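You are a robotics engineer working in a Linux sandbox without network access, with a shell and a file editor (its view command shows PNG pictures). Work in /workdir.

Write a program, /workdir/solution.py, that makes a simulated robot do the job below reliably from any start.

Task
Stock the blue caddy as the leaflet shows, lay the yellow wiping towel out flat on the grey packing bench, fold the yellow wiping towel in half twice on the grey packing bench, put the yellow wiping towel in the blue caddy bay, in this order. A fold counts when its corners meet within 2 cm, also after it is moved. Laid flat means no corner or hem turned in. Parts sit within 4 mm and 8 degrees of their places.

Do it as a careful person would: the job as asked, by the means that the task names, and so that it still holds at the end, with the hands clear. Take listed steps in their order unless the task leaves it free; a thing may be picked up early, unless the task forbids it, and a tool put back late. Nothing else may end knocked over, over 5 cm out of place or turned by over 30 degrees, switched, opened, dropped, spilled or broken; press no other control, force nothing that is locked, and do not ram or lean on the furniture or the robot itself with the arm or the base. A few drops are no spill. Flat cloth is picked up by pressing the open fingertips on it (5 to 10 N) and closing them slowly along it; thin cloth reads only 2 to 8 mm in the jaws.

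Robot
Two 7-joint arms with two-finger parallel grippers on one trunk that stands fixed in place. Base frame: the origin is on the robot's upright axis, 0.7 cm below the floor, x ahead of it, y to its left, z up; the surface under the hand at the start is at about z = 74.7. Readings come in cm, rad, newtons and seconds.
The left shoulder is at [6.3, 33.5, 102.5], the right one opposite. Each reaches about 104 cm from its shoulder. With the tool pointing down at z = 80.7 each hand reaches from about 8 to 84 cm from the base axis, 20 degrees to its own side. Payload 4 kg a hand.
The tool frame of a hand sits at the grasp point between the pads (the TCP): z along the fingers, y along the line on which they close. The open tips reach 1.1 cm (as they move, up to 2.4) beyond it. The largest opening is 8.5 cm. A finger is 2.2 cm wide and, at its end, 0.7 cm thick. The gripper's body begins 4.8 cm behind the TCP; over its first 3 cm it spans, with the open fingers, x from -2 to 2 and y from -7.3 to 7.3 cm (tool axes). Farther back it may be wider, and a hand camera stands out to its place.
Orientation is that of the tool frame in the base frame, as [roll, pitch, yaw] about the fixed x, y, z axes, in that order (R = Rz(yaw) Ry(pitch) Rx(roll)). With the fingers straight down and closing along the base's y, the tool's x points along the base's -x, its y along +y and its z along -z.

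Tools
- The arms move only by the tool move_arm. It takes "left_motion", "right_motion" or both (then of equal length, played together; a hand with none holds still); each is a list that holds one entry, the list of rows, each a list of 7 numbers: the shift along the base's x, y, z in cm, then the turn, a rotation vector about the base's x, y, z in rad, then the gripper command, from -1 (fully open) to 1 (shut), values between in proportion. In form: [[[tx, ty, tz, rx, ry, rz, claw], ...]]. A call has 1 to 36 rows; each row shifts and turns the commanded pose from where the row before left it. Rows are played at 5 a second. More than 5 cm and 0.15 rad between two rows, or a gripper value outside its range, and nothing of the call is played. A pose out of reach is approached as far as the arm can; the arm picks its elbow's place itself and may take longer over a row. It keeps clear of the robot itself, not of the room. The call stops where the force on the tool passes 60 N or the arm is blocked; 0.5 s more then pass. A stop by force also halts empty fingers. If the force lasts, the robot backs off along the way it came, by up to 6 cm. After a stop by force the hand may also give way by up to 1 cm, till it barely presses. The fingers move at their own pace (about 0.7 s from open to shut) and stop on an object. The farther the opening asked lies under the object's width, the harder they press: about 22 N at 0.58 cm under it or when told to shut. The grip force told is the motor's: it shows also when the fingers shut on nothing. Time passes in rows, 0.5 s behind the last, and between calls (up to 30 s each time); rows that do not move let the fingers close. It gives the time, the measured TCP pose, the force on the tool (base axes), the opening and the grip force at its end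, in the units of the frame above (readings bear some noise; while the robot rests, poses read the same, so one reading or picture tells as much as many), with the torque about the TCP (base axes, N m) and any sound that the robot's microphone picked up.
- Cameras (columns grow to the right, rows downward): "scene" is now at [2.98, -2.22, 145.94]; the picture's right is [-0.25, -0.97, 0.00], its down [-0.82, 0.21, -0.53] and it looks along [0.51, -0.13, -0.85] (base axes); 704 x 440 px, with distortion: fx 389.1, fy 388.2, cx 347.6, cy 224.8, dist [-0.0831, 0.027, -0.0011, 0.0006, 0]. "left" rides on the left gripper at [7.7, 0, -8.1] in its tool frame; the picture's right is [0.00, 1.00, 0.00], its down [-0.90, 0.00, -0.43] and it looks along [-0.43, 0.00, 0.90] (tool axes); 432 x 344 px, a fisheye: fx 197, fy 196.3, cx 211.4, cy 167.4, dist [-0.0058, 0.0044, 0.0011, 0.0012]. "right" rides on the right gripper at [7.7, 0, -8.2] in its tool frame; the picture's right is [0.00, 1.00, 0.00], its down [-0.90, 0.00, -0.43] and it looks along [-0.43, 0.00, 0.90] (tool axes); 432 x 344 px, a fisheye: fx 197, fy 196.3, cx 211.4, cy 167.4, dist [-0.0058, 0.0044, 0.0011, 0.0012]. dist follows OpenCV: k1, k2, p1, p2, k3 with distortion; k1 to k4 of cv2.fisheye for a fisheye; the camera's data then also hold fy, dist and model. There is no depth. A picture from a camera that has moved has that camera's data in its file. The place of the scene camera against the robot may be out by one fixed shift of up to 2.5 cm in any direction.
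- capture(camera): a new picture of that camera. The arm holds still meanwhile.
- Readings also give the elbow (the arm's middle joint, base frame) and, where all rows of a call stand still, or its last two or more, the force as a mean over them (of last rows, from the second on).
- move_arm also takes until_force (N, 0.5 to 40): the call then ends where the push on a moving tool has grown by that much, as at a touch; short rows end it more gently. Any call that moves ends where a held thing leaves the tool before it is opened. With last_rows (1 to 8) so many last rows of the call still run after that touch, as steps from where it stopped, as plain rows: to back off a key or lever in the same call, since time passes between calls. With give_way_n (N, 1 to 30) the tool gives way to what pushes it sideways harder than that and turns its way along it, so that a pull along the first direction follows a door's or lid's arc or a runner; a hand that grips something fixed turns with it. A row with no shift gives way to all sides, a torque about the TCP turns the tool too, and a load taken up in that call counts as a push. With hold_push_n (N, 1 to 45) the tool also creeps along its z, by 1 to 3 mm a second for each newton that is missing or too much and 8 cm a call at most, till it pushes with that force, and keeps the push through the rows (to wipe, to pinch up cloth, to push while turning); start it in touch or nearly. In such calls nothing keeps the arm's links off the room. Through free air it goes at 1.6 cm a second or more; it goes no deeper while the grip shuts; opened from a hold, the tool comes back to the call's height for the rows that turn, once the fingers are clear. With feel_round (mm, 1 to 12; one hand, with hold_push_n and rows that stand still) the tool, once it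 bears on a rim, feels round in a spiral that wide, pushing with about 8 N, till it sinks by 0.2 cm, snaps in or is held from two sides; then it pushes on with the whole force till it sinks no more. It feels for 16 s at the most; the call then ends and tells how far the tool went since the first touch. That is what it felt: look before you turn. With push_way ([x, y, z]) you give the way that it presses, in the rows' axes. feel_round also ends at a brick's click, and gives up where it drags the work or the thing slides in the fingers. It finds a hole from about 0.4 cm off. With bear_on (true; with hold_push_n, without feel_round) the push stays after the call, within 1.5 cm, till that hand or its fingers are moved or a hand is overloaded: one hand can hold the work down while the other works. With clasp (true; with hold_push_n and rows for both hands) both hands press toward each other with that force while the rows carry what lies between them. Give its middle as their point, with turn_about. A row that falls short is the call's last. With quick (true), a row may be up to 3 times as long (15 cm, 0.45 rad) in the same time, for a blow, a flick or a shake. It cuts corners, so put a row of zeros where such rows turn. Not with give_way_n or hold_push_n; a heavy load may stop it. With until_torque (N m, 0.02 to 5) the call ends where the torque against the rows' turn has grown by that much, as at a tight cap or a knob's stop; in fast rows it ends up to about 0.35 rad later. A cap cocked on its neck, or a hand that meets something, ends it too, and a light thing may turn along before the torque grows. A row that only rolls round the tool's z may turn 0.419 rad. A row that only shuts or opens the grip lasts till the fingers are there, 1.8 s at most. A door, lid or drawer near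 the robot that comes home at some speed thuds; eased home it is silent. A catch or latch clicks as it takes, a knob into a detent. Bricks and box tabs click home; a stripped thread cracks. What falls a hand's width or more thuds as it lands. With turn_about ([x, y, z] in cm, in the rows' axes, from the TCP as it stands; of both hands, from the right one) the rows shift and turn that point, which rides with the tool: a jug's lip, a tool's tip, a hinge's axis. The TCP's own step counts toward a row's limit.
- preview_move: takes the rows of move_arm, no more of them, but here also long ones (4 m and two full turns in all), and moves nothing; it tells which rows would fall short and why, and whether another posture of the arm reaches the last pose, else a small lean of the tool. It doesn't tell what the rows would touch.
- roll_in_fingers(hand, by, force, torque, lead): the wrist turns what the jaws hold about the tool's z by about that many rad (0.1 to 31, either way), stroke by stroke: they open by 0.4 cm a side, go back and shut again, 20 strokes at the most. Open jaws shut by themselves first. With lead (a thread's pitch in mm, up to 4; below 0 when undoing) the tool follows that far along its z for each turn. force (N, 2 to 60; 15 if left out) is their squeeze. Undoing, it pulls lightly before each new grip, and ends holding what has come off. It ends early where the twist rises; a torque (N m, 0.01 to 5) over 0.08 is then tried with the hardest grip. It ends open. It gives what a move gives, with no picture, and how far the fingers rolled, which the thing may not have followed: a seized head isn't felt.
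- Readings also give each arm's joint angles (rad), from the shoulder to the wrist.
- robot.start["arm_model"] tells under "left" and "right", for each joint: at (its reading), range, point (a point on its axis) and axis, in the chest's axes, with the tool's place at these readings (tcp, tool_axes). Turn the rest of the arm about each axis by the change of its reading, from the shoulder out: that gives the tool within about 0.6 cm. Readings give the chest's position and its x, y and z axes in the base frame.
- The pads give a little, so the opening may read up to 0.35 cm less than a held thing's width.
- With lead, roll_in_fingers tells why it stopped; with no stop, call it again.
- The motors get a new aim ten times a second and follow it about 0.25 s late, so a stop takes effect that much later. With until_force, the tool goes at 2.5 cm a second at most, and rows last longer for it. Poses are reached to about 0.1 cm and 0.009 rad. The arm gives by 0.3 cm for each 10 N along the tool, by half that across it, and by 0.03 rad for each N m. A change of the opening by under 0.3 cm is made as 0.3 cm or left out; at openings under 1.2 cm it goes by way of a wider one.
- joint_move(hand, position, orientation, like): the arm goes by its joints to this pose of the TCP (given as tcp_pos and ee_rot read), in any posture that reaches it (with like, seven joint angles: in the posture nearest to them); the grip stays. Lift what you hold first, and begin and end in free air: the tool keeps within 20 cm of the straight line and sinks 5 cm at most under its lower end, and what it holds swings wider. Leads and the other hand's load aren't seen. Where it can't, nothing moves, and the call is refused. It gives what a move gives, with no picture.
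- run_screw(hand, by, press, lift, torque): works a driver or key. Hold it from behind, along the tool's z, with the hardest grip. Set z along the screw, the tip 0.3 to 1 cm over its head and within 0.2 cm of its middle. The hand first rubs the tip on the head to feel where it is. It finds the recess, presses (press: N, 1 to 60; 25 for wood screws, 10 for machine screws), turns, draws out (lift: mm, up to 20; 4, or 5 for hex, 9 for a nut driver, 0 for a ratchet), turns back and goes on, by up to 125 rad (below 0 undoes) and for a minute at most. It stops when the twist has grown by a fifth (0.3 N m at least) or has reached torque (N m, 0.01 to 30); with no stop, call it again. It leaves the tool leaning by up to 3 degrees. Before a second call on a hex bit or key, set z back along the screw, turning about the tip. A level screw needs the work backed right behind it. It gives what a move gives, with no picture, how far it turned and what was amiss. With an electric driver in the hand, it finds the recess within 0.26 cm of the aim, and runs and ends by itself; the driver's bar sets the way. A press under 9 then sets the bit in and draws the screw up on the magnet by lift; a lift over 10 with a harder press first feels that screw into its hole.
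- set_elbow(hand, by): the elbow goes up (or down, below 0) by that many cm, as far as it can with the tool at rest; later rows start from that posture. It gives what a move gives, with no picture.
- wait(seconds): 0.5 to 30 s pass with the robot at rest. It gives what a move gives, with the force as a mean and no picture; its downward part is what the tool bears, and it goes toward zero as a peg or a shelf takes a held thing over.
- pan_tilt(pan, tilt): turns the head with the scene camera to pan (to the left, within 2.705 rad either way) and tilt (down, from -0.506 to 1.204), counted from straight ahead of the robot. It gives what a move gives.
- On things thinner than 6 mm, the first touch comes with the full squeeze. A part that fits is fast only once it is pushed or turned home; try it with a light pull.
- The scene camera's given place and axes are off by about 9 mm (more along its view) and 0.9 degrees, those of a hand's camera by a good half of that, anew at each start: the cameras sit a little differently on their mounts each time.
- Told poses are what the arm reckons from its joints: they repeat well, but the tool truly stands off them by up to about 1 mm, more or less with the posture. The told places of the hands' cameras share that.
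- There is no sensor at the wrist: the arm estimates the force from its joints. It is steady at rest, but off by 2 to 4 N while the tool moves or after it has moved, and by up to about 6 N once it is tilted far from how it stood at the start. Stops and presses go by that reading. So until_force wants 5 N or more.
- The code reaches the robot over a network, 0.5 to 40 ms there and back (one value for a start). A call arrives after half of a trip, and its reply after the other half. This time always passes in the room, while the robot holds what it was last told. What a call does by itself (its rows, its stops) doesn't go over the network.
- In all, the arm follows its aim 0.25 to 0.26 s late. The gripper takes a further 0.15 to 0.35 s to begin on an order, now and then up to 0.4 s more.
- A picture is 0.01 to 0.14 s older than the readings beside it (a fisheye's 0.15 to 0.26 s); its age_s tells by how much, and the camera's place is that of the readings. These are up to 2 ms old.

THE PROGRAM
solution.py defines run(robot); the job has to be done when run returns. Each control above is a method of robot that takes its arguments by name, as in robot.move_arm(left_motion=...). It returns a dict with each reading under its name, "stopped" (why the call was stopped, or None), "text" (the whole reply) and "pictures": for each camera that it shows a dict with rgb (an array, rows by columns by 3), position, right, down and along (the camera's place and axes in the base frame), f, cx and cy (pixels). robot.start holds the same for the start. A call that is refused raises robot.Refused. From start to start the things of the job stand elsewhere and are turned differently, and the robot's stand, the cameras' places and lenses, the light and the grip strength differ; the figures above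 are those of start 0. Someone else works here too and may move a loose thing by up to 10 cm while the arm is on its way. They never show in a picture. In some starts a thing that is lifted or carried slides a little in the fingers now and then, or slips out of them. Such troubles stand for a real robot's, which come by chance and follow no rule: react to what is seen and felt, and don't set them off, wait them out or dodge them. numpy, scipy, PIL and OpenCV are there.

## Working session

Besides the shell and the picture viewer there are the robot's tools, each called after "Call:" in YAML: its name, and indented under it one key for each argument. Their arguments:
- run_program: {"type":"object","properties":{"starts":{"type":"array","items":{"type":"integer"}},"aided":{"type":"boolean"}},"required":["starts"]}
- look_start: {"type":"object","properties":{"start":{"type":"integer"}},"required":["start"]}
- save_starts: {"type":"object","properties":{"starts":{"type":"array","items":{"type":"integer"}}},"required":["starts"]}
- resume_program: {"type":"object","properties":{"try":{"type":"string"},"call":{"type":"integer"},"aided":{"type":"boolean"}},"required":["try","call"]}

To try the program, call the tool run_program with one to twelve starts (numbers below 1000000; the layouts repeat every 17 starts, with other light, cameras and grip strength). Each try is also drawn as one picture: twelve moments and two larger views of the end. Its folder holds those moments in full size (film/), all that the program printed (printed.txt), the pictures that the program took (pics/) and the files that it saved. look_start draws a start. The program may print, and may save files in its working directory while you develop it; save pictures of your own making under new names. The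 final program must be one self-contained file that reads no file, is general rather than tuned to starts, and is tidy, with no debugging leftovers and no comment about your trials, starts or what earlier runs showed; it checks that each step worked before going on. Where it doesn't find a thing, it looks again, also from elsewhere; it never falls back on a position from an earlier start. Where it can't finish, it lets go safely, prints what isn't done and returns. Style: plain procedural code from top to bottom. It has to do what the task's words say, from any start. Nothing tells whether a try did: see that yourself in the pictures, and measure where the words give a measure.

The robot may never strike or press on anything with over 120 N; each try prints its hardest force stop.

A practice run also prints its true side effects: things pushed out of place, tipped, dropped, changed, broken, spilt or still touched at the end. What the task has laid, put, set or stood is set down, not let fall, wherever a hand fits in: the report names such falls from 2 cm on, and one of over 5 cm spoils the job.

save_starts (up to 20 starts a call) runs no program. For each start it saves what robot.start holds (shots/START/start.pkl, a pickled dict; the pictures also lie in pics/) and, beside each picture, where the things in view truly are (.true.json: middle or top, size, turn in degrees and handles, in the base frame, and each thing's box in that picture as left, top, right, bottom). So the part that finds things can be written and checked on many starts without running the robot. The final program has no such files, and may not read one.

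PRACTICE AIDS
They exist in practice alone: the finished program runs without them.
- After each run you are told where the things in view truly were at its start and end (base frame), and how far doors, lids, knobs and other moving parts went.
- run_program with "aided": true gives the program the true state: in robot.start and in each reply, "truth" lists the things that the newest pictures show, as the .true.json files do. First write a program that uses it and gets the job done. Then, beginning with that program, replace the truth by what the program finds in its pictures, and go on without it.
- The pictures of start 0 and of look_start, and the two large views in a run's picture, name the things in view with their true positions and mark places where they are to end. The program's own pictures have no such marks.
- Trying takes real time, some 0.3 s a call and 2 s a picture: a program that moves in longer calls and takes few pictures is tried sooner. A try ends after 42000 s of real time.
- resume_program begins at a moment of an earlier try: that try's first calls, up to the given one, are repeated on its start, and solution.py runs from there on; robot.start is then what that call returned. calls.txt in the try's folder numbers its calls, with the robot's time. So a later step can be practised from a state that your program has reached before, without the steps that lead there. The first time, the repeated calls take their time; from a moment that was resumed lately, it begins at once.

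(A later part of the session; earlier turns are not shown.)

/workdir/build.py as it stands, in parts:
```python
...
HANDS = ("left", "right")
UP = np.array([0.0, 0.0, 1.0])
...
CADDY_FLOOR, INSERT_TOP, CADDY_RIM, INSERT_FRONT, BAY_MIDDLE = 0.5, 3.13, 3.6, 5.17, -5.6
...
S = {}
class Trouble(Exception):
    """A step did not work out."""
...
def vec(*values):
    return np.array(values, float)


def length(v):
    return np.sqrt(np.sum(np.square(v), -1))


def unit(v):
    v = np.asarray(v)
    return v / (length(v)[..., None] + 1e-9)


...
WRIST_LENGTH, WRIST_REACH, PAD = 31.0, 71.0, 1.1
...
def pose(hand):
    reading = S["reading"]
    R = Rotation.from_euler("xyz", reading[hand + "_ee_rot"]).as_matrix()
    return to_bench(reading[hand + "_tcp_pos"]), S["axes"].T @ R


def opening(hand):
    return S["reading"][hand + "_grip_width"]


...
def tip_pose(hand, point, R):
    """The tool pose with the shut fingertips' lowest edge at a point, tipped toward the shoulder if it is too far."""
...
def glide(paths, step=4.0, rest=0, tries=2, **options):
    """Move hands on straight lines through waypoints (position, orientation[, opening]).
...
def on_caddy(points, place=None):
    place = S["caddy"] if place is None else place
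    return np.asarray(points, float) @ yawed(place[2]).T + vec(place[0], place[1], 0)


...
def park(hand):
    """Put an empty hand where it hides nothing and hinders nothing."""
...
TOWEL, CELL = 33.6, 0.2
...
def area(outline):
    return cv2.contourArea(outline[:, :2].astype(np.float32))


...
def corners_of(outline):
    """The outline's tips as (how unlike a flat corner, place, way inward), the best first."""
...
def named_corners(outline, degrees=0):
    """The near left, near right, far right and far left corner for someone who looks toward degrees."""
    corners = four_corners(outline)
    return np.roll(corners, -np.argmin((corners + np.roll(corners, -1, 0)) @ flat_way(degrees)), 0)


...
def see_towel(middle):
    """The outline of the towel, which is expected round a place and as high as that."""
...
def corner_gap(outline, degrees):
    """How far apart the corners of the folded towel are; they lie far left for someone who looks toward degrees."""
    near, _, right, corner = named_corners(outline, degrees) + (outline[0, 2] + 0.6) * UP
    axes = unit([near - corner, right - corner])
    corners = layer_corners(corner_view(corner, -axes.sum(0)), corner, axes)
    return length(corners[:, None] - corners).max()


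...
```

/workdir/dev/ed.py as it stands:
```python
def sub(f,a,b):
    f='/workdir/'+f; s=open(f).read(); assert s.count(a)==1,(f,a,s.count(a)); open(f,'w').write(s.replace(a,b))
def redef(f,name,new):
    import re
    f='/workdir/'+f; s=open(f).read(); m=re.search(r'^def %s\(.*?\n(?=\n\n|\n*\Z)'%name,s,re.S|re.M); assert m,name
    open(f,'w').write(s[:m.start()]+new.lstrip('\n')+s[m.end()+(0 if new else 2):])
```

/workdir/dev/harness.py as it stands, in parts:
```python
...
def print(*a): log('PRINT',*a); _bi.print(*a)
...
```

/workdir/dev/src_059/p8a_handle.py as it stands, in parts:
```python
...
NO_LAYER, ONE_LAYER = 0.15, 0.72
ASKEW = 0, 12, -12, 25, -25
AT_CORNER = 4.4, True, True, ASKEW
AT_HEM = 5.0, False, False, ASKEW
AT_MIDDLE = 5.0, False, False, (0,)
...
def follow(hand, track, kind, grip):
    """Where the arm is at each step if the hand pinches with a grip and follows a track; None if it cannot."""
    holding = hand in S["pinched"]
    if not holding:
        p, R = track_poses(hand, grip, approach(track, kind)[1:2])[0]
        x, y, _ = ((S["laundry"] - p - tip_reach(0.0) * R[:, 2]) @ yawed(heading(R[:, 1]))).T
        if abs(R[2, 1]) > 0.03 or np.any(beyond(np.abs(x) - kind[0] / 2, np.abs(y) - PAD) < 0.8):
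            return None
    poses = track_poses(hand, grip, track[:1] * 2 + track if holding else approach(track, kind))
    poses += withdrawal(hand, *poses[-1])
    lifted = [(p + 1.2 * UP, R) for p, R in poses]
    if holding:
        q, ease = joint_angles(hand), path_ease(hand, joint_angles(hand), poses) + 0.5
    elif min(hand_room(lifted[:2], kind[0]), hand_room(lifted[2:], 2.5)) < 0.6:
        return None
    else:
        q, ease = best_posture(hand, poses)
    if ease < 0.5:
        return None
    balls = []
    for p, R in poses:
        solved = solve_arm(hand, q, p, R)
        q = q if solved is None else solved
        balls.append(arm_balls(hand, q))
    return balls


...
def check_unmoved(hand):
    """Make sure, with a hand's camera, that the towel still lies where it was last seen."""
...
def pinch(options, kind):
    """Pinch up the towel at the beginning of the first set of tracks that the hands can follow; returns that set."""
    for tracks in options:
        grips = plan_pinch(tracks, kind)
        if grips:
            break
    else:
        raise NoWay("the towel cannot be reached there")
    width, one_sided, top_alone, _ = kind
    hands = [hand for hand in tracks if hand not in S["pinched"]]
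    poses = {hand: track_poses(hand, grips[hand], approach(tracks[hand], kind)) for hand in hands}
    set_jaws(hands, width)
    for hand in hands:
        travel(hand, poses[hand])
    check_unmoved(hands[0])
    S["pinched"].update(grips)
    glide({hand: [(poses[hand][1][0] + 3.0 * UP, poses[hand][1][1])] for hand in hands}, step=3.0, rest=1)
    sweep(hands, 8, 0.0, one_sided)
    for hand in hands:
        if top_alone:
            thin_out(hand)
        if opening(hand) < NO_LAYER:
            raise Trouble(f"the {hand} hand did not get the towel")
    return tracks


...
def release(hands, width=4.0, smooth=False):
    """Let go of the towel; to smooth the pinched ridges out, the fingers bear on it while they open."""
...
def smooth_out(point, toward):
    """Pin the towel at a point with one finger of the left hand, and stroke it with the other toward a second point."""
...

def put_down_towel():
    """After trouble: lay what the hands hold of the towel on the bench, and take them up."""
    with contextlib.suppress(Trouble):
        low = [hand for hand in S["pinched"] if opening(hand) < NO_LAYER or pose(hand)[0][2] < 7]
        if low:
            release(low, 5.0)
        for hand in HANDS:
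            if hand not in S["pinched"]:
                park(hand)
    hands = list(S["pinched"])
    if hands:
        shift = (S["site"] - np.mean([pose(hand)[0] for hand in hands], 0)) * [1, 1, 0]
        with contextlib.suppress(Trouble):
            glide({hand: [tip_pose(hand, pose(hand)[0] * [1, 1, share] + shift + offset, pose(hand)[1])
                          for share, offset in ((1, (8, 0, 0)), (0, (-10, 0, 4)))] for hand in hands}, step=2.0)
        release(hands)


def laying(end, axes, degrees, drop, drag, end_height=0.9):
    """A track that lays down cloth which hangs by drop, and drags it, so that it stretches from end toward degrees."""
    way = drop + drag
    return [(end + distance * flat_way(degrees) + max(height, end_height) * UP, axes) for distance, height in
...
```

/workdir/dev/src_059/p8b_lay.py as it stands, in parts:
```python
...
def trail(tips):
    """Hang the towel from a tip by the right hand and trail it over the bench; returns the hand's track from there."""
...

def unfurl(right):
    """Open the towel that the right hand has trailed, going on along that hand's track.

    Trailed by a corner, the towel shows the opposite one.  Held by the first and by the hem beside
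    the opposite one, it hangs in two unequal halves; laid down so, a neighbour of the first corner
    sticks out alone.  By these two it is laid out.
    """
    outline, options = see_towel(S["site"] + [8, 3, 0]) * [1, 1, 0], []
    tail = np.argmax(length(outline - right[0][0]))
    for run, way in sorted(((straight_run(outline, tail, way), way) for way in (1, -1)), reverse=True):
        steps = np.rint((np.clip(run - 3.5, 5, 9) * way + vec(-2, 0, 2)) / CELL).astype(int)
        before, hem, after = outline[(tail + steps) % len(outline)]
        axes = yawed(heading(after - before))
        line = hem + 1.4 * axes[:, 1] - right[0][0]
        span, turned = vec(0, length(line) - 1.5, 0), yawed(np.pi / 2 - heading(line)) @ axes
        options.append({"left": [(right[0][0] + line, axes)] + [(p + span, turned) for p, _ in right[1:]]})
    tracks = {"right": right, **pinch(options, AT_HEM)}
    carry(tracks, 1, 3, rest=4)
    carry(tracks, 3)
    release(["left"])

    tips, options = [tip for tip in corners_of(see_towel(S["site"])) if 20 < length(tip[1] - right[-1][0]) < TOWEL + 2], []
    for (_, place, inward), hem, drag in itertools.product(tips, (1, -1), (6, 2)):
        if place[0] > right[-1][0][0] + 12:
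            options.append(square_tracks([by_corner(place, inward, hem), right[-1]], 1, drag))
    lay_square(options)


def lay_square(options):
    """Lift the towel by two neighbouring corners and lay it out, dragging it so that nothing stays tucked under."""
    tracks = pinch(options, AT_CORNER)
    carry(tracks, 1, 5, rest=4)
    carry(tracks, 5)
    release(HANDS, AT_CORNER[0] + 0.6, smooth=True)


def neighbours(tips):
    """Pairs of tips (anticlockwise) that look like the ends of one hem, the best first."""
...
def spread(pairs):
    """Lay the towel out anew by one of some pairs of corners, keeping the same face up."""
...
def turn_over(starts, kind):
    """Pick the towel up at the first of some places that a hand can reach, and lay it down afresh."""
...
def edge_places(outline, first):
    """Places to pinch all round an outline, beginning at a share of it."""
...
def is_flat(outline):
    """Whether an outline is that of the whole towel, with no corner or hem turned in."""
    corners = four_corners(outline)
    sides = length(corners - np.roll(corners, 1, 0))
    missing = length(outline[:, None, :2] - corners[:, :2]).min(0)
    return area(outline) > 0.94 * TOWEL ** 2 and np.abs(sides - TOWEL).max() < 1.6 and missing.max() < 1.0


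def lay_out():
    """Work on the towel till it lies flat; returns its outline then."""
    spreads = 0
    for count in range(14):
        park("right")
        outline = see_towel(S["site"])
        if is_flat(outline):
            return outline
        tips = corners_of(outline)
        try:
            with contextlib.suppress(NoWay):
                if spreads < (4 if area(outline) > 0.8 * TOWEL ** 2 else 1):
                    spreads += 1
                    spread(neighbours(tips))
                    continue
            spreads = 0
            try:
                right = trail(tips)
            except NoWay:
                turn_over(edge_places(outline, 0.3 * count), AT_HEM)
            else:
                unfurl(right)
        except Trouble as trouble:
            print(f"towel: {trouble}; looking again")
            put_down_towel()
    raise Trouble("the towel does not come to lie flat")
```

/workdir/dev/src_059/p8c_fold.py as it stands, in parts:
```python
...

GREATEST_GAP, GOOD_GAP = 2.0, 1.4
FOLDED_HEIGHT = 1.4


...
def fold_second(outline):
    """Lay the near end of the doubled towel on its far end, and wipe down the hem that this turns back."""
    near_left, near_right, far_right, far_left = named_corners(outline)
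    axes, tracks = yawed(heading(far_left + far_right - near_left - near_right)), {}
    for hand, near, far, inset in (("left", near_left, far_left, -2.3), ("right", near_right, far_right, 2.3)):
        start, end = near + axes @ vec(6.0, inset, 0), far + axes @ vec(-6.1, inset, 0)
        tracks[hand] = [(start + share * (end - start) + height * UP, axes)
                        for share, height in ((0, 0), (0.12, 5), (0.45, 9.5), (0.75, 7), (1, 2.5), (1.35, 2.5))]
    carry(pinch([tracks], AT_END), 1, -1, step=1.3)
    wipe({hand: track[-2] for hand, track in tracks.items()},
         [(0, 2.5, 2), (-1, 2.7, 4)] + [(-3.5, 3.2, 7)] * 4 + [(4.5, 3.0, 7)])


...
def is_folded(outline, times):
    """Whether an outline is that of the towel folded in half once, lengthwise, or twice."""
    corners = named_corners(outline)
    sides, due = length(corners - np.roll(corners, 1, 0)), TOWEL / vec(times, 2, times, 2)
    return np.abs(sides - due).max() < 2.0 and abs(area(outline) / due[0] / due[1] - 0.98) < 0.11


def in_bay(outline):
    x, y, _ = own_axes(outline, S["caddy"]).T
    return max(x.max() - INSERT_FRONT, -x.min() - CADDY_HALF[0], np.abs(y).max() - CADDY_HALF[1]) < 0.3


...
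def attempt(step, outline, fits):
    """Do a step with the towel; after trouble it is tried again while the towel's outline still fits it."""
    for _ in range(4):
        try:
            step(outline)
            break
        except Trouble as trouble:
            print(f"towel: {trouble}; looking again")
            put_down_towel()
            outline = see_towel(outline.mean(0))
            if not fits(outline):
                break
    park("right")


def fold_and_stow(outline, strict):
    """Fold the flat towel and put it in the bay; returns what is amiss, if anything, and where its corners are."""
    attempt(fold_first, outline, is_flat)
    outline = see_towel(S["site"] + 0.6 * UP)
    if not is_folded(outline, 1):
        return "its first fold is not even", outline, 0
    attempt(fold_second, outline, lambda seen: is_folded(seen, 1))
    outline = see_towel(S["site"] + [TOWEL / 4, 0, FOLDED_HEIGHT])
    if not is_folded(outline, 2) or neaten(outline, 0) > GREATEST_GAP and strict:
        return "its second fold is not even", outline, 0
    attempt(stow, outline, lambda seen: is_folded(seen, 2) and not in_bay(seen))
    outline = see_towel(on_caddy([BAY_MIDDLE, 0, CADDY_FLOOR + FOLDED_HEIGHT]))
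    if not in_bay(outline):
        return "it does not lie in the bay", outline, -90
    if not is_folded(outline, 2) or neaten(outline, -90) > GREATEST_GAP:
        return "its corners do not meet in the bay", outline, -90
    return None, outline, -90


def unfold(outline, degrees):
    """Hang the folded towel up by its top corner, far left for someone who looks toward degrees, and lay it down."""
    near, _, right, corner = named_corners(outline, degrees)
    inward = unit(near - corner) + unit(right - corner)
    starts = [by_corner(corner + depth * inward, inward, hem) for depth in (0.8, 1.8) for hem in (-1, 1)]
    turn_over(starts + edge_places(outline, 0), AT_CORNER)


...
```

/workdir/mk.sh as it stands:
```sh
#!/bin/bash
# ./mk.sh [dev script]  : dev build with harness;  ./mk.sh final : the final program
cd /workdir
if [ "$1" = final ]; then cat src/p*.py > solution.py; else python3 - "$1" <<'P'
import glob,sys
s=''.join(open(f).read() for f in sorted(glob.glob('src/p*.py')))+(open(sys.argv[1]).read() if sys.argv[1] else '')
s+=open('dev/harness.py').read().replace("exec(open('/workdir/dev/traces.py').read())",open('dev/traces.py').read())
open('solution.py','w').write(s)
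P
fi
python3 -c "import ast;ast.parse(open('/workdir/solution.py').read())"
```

View /workdir/v/a.png

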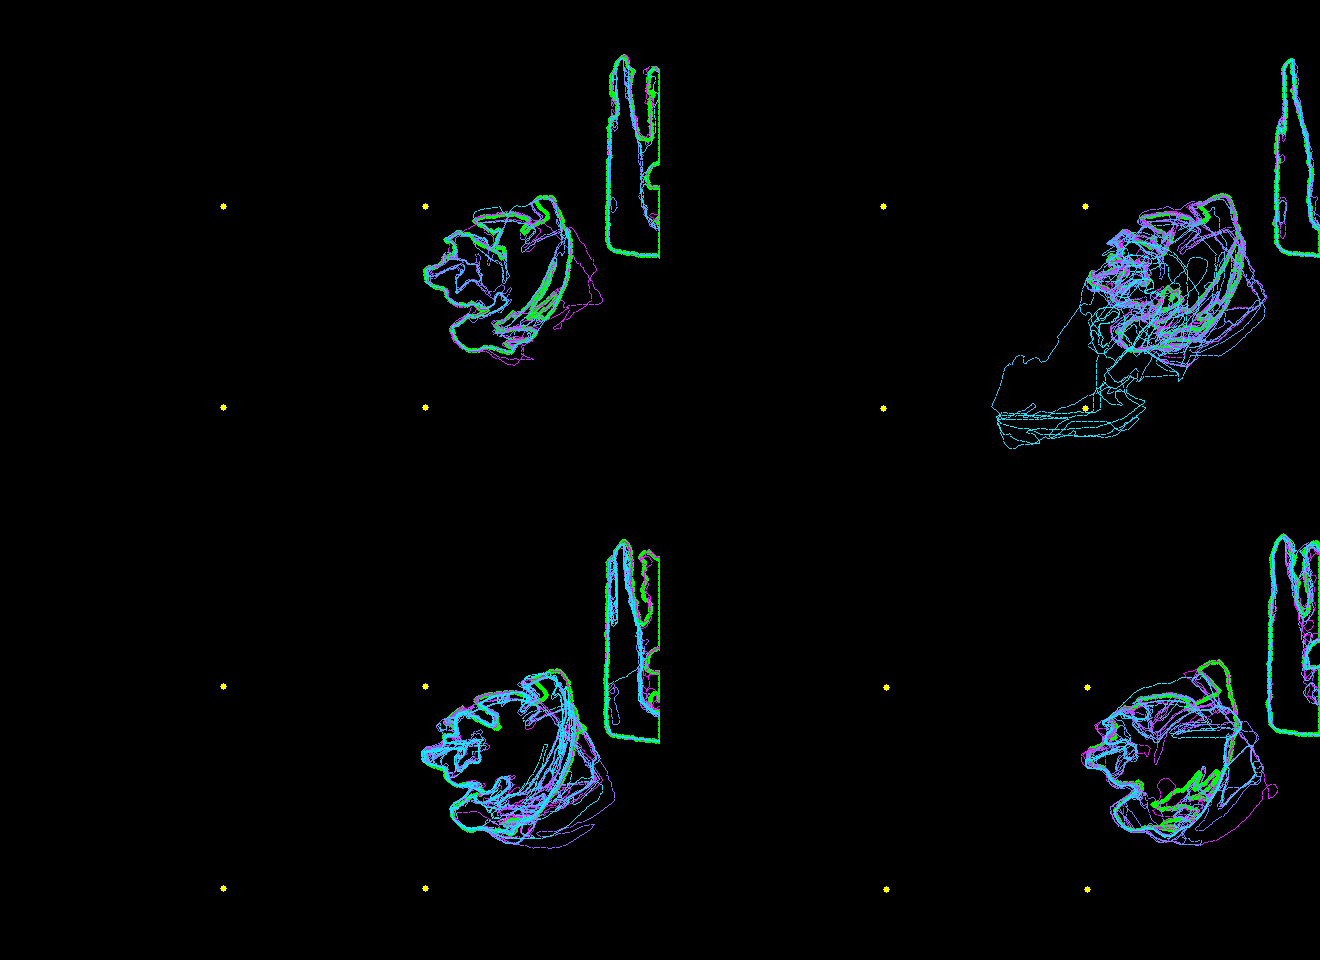

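```bash
cd /workdir && cat > /tmp/e.py <<'E'
exec(open('/workdir/dev/ed.py').read())
A='src/p8a_handle.py'; B='src/p8b_lay.py'; C='src/p8c_fold.py'
sub(A,"np.abs(y) - PAD) < 0.8):","np.abs(y) - PAD) < 1.5):")
sub(A,'''    check_unmoved(hands[0])
''','''    if not S["pinched"]:
        check_unmoved(hands[0])
''')
sub(A,'''AT_HEM = 5.0''','''AT_TOP = 3.3, True, True, ASKEW
AT_HEM = 5.0''')
redef(A,'put_down_towel','''
def put_down_towel():
    """After trouble: lay what the hands hold of the towel on the bench, and take them up."""
    low = [hand for hand in S["pinched"] if opening(hand) < NO_LAYER or pose(hand)[0][2] < 7]
    for hand in sorted(HANDS, key=lambda hand: hand not in low):
        with contextlib.suppress(Trouble):
            if hand in low:
                release([hand], 5.0)
        with contextlib.suppress(Trouble):
            if hand not in S["pinched"]:
                park(hand)
    paths, places = {}, {hand: pose(hand)[0] for hand in S["pinched"]}
    for hand, p in places.items():
        slack = S["site"] + 0.8 * (p - np.mean(list(places.values()), 0)) * [1, 1, 0]
        paths[hand] = [tip_pose(hand, slack + offset, pose(hand)[1]) for offset in ((8, 0, p[2]), (-10, 0, 4))]
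    if paths:
        with contextlib.suppress(Trouble):
            glide(paths, step=2.0)
        with contextlib.suppress(Trouble):
            release(list(paths))
''')
sub(B,'''def unfurl(right):
    """Open the towel that the right hand has trailed, going on along that hand's track.
''','''def unfurl(right, outline):
    """Open the towel that the right hand has trailed, going on along that hand's track.
''')
sub(B,'''    outline, options = see_towel(S["site"] + [8, 3, 0]) * [1, 1, 0], []
    tail = np.argmax(length(outline - right[0][0]))
''','''    tail, options = np.argmax(length(outline - right[0][0])), []
''')
sub(B,'''def lay_square(options):''','''def open_up(tips):
    """Trail the towel and open it.  If it trails too short, it is not held by a corner, and is taken by its tail."""
    for _ in range(3):
        right = trail(tips)
        outline = see_towel(S["site"] + [8, 3, 0]) * [1, 1, 0]
        if length(outline - right[0][0]).max() > TOWEL + 1:
            unfurl(right, outline)
            return
        put_down_towel()
        tips = sorted(corners_of(see_towel(S["site"])), key=lambda tip: -length(tip[1] - right[0][0]))


def lay_square(options):''')
redef(B,'lay_out','''
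def lay_out():
    """Work on the towel till it lies flat; returns its outline then."""
    spreads = 0
    for count in range(14):
        put_down_towel()
        outline = see_towel(S["site"])
        if is_flat(outline):
            return outline
        tips = corners_of(outline)
        try:
            with contextlib.suppress(NoWay):
                if spreads < (4 if area(outline) > 0.8 * TOWEL ** 2 else 1):
                    spreads += 1
                    spread(neighbours(tips))
                    continue
            spreads = 0
            try:
                open_up(tips)
            except NoWay:
                if S["towel"] is outline:
                    turn_over(edge_places(outline, 0.3 * count), AT_HEM)
        except Trouble as trouble:
            print(f"towel: {trouble}; looking again")
    raise Trouble("the towel does not come to lie flat")
''')
sub(C,"far + axes @ vec(-6.1, inset, 0)","far + axes @ vec(-5.85, inset, 0)")
sub(C,'''GREATEST_GAP, GOOD_GAP = 2.0, 1.4
FOLDED_HEIGHT = 1.4
''','''GREATEST_GAP, FOLDED_HEIGHT = 2.0, 1.4

# Strokes that smooth the folded towel: the gap between its corners that calls for each, and where
# it begins, as a share of the way from the crease to the corners.
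BENCH_STROKES = (1.85, 0.32), (1.85, 0.32)
BAY_STROKES = (1.4, 0.13), (1.4, 0.32), (1.8, 0.13), (1.8, 0.32)
''')
redef(C,'neaten','''
def neaten(outline, degrees, strokes):
    """Stroke rucks out of the folded towel's top layer; returns its outline and the gap between its corners."""
    gap = corner_gap(outline, degrees)
    for limit, share in strokes:
        if gap > limit:
            near, _, right, corner = named_corners(outline, degrees)
            across = unit(right - corner)
            try:
                smooth_out(near + share * (corner - near) + 3.6 * across, corner + 2 * across)
            except Trouble:
                put_down_towel()
            outline = see_towel(outline.mean(0))
            gap = corner_gap(outline, degrees)
    return outline, gap
''')
sub(C,'''            if not fits(outline):
                break
    park("right")
''','''            if not fits(outline):
                break
    put_down_towel()
''')
redef(C,'fold_and_stow','''
def fold_and_stow(outline, strict):
    """Fold the flat towel and put it in the bay; returns what is amiss, if anything, and where its corners are."""
    attempt(fold_first, outline, is_flat)
    outline = see_towel(S["site"] + 0.6 * UP)
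    if not is_folded(outline, 1):
        return "its first fold is not even", outline, 0
    attempt(fold_second, outline, lambda seen: is_folded(seen, 1))
    outline, gap = see_towel(S["site"] + [TOWEL / 4, 0, FOLDED_HEIGHT]), np.inf
    if is_folded(outline, 2):
        outline, gap = neaten(outline, 0, BENCH_STROKES)
    if gap > (GREATEST_GAP if strict else TOWEL):
        return "its second fold is not even", outline, 0
    attempt(stow, outline, lambda seen: is_folded(seen, 2) and not in_bay(seen))
    outline, gap = see_towel(on_caddy([BAY_MIDDLE, 0, CADDY_FLOOR + FOLDED_HEIGHT])), np.inf
    if in_bay(outline) and is_folded(outline, 2):
        outline, gap = neaten(outline, -90, BAY_STROKES)
    if gap > GREATEST_GAP or not in_bay(outline):
        return "it does not lie evenly folded in the bay", outline, -90
    return None, outline, -90
''')
sub(C,"turn_over(starts + edge_places(outline, 0), AT_CORNER)","turn_over(starts + edge_places(outline, 0), AT_TOP)")
E
python3 /tmp/e.py; grep -n "park(" src/*.py; cat dev/e9.py | head -40
```

```text
src/p4_room.py:148:def park(hand):
src/p7_towel.py:73:    park("left")
src/p8a_handle.py:210:                park(hand)
src/p9_run.py:16:    park("right")
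src/p9_run.py:19:            park("left")
exec(open('dev/e13.py').read().split('for a in')[0])
def poly(c):
    p=np.c_[np.array(c+c[:1],float),np.zeros(len(c)+1)]; al=np.r_[0,np.cumsum(length(np.diff(p,axis=0)))]
    return np.transpose([np.interp(np.arange(0,al[-1],CELL),al,k) for k in p.T])
def rect(a,b,c,d): return poly([(a,c),(b,c),(b,d),(a,d)])
for st in map(int,sys.argv[1:]):
    staged(st); S.update(tip=.6,b1=.2,skew=10,f=6,over=.9,side=.3,wz=2.5,pat=5,deep=3.4,stip=1)
    r=[attempt_(fold_first,rect(-17.5,16,-45.8,-12.3)),attempt_(fold_second,rect(-17.7,15.9,-38,-21.5)),attempt_(stow,rect(0,16.5,-38,-21.5)),attempt_(unfold,rect(0,16.5,-38,-21.5),0),attempt_(unfold,rect(-14,2.5,-8.5,8),-90)]
    print(st,*[x.split()[2].split('/')[0] if 'opt' in x else 'NONE' for x in r],end='; ',flush=True)
```

```bash
cd /workdir && cat > /tmp/e.py <<'E'
exec(open('/workdir/dev/ed.py').read())
A='src/p8a_handle.py'; B='src/p8b_lay.py'; C='src/p8c_fold.py'
sub(B,'''        put_down_towel()
        outline = see_towel(S["site"])
        if is_flat''','''        park("right")
        outline = see_towel(S["site"])
        if is_flat''')
sub(B,'''                if S["towel"] is outline:
                    turn_over(edge_places(outline, 0.3 * count), AT_HEM)
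        except Trouble as trouble:
            print(f"towel: {trouble}; looking again")
''','''                if S["towel"] is not outline:
                    raise
                turn_over(edge_places(outline, 0.3 * count), AT_HEM)
        except Trouble as trouble:
            print(f"towel: {trouble}; looking again")
            put_down_towel()
''')
sub(C,'''                break
    put_down_towel()
''','''                break
    park("right")
''')
E
python3 /tmp/e.py; time python3 dev/e9.py 0 1 2 3 4 5 6 7 8 9 10 11 12 13 14 15 16 35 42 26 95 46 30 49
```

```text
0 0 0 0 0 0; 1 0 0 0 0 0; 2 0 0 0 0 0; 3 0 0 0 0 0; 4 0 0 0 0 0; 5 0 0 0 0 0; 6 0 0 0 0 0; 7 0 0 0 0 0; 8 0 0 0 0 0; 9 0 0 0 0 0; 10 1 0 0 0 0; 11 0 0 0 0 0; 12 0 0 0 0 0; 13 0 0 0 0 0; 14 2 0 0 0 0; 15 0 0 0 0 0; 16 0 0 0 0 0; 35 0 0 0 0 0; 42 0 0 0 0 0; 26 0 0 0 0 0; 95 0 0 0 0 0; 46 0 0 0 0 0; 
numpy/linalg/_linalg.py:2431: RuntimeWarning: invalid value encountered in det
  r = _umath_linalg.det(a, signature=signature)
Traceback (most recent call last):
  File "/workdir/dev/e9.py", line 8, in <module>
    r=[attempt_(fold_first,rect(-17.5,16,-45.8,-12.3)),attempt_(fold_second,rect(-17.7,15.9,-38,-21.5)),attempt_(stow,rect(0,16.5,-38,-21.5)),attempt_(unfold,rect(0,16.5,-38,-21.5),0),attempt_(unfold,rect(-14,2.5,-8.5,8),-90)]
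       ~~~~~~~~^^^^^^^^^^^^^^^^^^^^^^^^^^^^^^^^^^^^^^^
  File "<string>", line 10, in attempt_
  File "/workdir/build.py", line 2092, in fold_first
    tracks = pinch([tracks for _, tracks in sorted(options, key=lambda option: option[0])], AT_MIDDLE)
  File "<string>", line 5, in pinch
  File "/workdir/build.py", line 1719, in plan_pinch
    balls = follow(hand, tracks[hand], kind, grip)
  File "/workdir/build.py", line 1701, in follow
    q, ease = best_posture(hand, poses)
              ~~~~~~~~~~~~^^^^^^^^^^^^^
  File "/workdir/build.py", line 359, in best_posture
    best = max(best, (q, path_ease(hand, q, poses)), key=lambda option: option[1])
                         ~~~~~~~~~^^^^^^^^^^^^^^^^
  File "/workdir/build.py", line 344, in path_ease
    for p, R in between(start, end, 6.0, 0.25):
                ~~~~~~~^^^^^^^^^^^^^^^^^^^^^^^
  File "/workdir/build.py", line 335, in between
    shift, rotation = end[0] - start[0], turn_of(end[1] @ start[1].T)
                                         ~~~~~~~^^^^^^^^^^^^^^^^^^^^^
  File "/workdir/build.py", line 111, in turn_of
    return Rotation.from_matrix(matrix).as_rotvec()
           ~~~~~~~~~~~~~~~~~~~~^^^^^^^^
  File "scipy/spatial/transform/_rotation.pyx", line 1159, in scipy.spatial.transform._rotation.Rotation.from_matrix
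numpy.linalg.LinAlgError: SVD did not converge

real	0m58.669s
user	0m58.808s
sys	0m0.044s
```

```bash
cd /workdir && cat dev/e23.py; (time python3 dev/e23.py 0 1 2 3 4 5 6 7 8 9 10 11 > /tmp/a1.txt 2>&1 &  time python3 dev/e23.py 12 13 14 15 16 35 42 26 95 46 30 49 > /tmp/a2.txt 2>&1; wait); cat /tmp/a1.txt /tmp/a2.txt | cut -c1-220
```

```text
# offline planning of the stocking on saved starts
exec(open('/workdir/dev/off.py').read())
ims=[]
for st in map(int,sys.argv[1:]):
    staged(st); S['stocked']=[]; S['heaps']=[]; S['parts']={n:(f,UP) for n,f in true_feet(st).items()}; out=[]; t=time.time()
    im=np.full((400,560,3),255,'u1'); k=8.5; P=lambda p:(int((p[0]+24)*k),int((34-p[1])*k))
    cv2.rectangle(im,P((-16,28.4)),P((15,14)),(100,150,200),1); cv2.rectangle(im,P((-16.5,11.1)),P((16.5,-11)),(200,0,0),1)
    cols=dict(zip(HOLES,[(0,0,255),(255,0,0),(0,160,0),(0,200,200),(0,0,0),(200,0,200),(0,128,255),(128,128,128)])); worst=9
    for n in HOLES:
        cv2.circle(im,P(S['parts'][n][0]),int(part_shape(n)[1].max()*k),cols[n],2); s=''
        for _ in range(3):
            try: hold,end,poses=plan_transfer(n,[(seat(n),UP)]+free_places(n))
            except NoWay: s+='NONE'; break
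            feet=np.array([p+R@hold[0] for p,R in poses[2:-2]]); s+='%.0f/%d'%(feet[:,2].max(),len(feet))
            for f in feet: cv2.circle(im,P(f),int(f[2]/2),cols[n],1)
            fine=[q for a,b in zip(poses[2:-3],poses[3:-2]) for q in between(a,b,.5)]; c=hand_cloud(hold[2])
            core=hold[0]+np.linspace(part_shape(n)[1][1],part_height(n)-2,8)[:,None]*hold[1]
            worst=min(worst,min(min(room_distance(p+c@R.T,n).min(),room_distance(p+core@R.T,n).min()-part_shape(n)[1][1]) for p,R in fine))
            S['parts'][n]=end
            if over_insert(end[0]): break
            s+='>'
        S['parts'][n]=seat(n),UP; out.append(s)
    print(st,*out,'room %.1f'%worst,'%.0fs'%(time.time()-t),flush=True); ims.append(im)
mont(ims[:6],3)
0 5/22 6/7 5/26 6/23 6/23 6/14 6/24 7/25 room 1.2 12s
1 5/12 6/7 6/23 6/19 6/15 6/10 6/27 6/19 room 1.2 13s
2 6/18 6/13 6/26 6/24 7/23 6/10 6/26 6/19 room 1.1 15s
3 6/14 6/7 6/26 6/23 6/18 6/20 6/22 6/19 room 0.9 17s
4 5/11 6/7 5/26 6/23 6/23 6/17 6/22 6/19 room 1.2 12s
5 6/17 6/7 6/26 9/15 6/21 6/10 6/21 6/25 room 0.8 37s
6 6/17 6/7 6/27 6/23 6/19 6/10 8/19 6/19 room 1.2 12s
7 6/17 6/7 6/17 6/28 6/20 6/15 6/27 6/19 room 1.1 12s
8 5/15 6/7 6/23 6/23 6/18 6/17 6/24 6/25 room 1.2 13s
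9 6/13 6/7 5/26 8/18 6/17 6/10 6/27 6/24 room 0.8 15s
10 5/12 6/14 6/26 6/20 6/20 6/17 6/22 6/24 room 1.2 14s
11 5/11 6/12 5/26 6/24 7/21 6/16 6/22 6/18 room 1.2 11s
12 6/18 6/7 6/21 6/22 6/18 6/10 6/25 6/25 room 1.2 13s
13 5/12 7/18 5/26 6/16 6/21 6/23 6/22 6/19 room 1.0 12s
14 5/12 6/11 5/26 6/21 8/19 6/20 6/22 6/19 room 1.0 14s
15 5/12 6/7 6/22 8/22 6/20 6/17 6/26 6/19 room 0.7 25s
16 5/12 6/7 5/26 9/17 6/29 6/10 6/22 6/24 room 1.2 13s
35 6/12 6/7 6/23 8/20 6/15 6/10 6/27 6/20 room 0.7 26s
42 5/15 6/7 6/23 6/23 6/18 6/23 6/24 6/23 room 1.2 13s
26 6/13 6/7 5/26 7/18 6/17 6/10 6/27 6/24 room 0.6 12s
95 6/12 6/14 6/26 6/20 6/20 6/17 6/22 6/24 room 0.6 17s
46 6/18 6/7 6/21 6/22 6/19 6/10 6/26 6/25 room 1.2 13s
30 6/12 NONE 6/22 NONE 6/21 6/22 6/22 6/19 room 1.1 55s
49 5/12 6/7 6/26 8/26 6/20 6/17 6/26 6/19 room 1.1 26s
real	3m3.499s
user	2m58.975s
sys	0m3.569s

real	3m58.540s
user	6m54.064s
sys	0m7.551s
```

```bash
cd /workdir && ./mk.sh ""
```

```text
(no output)
```

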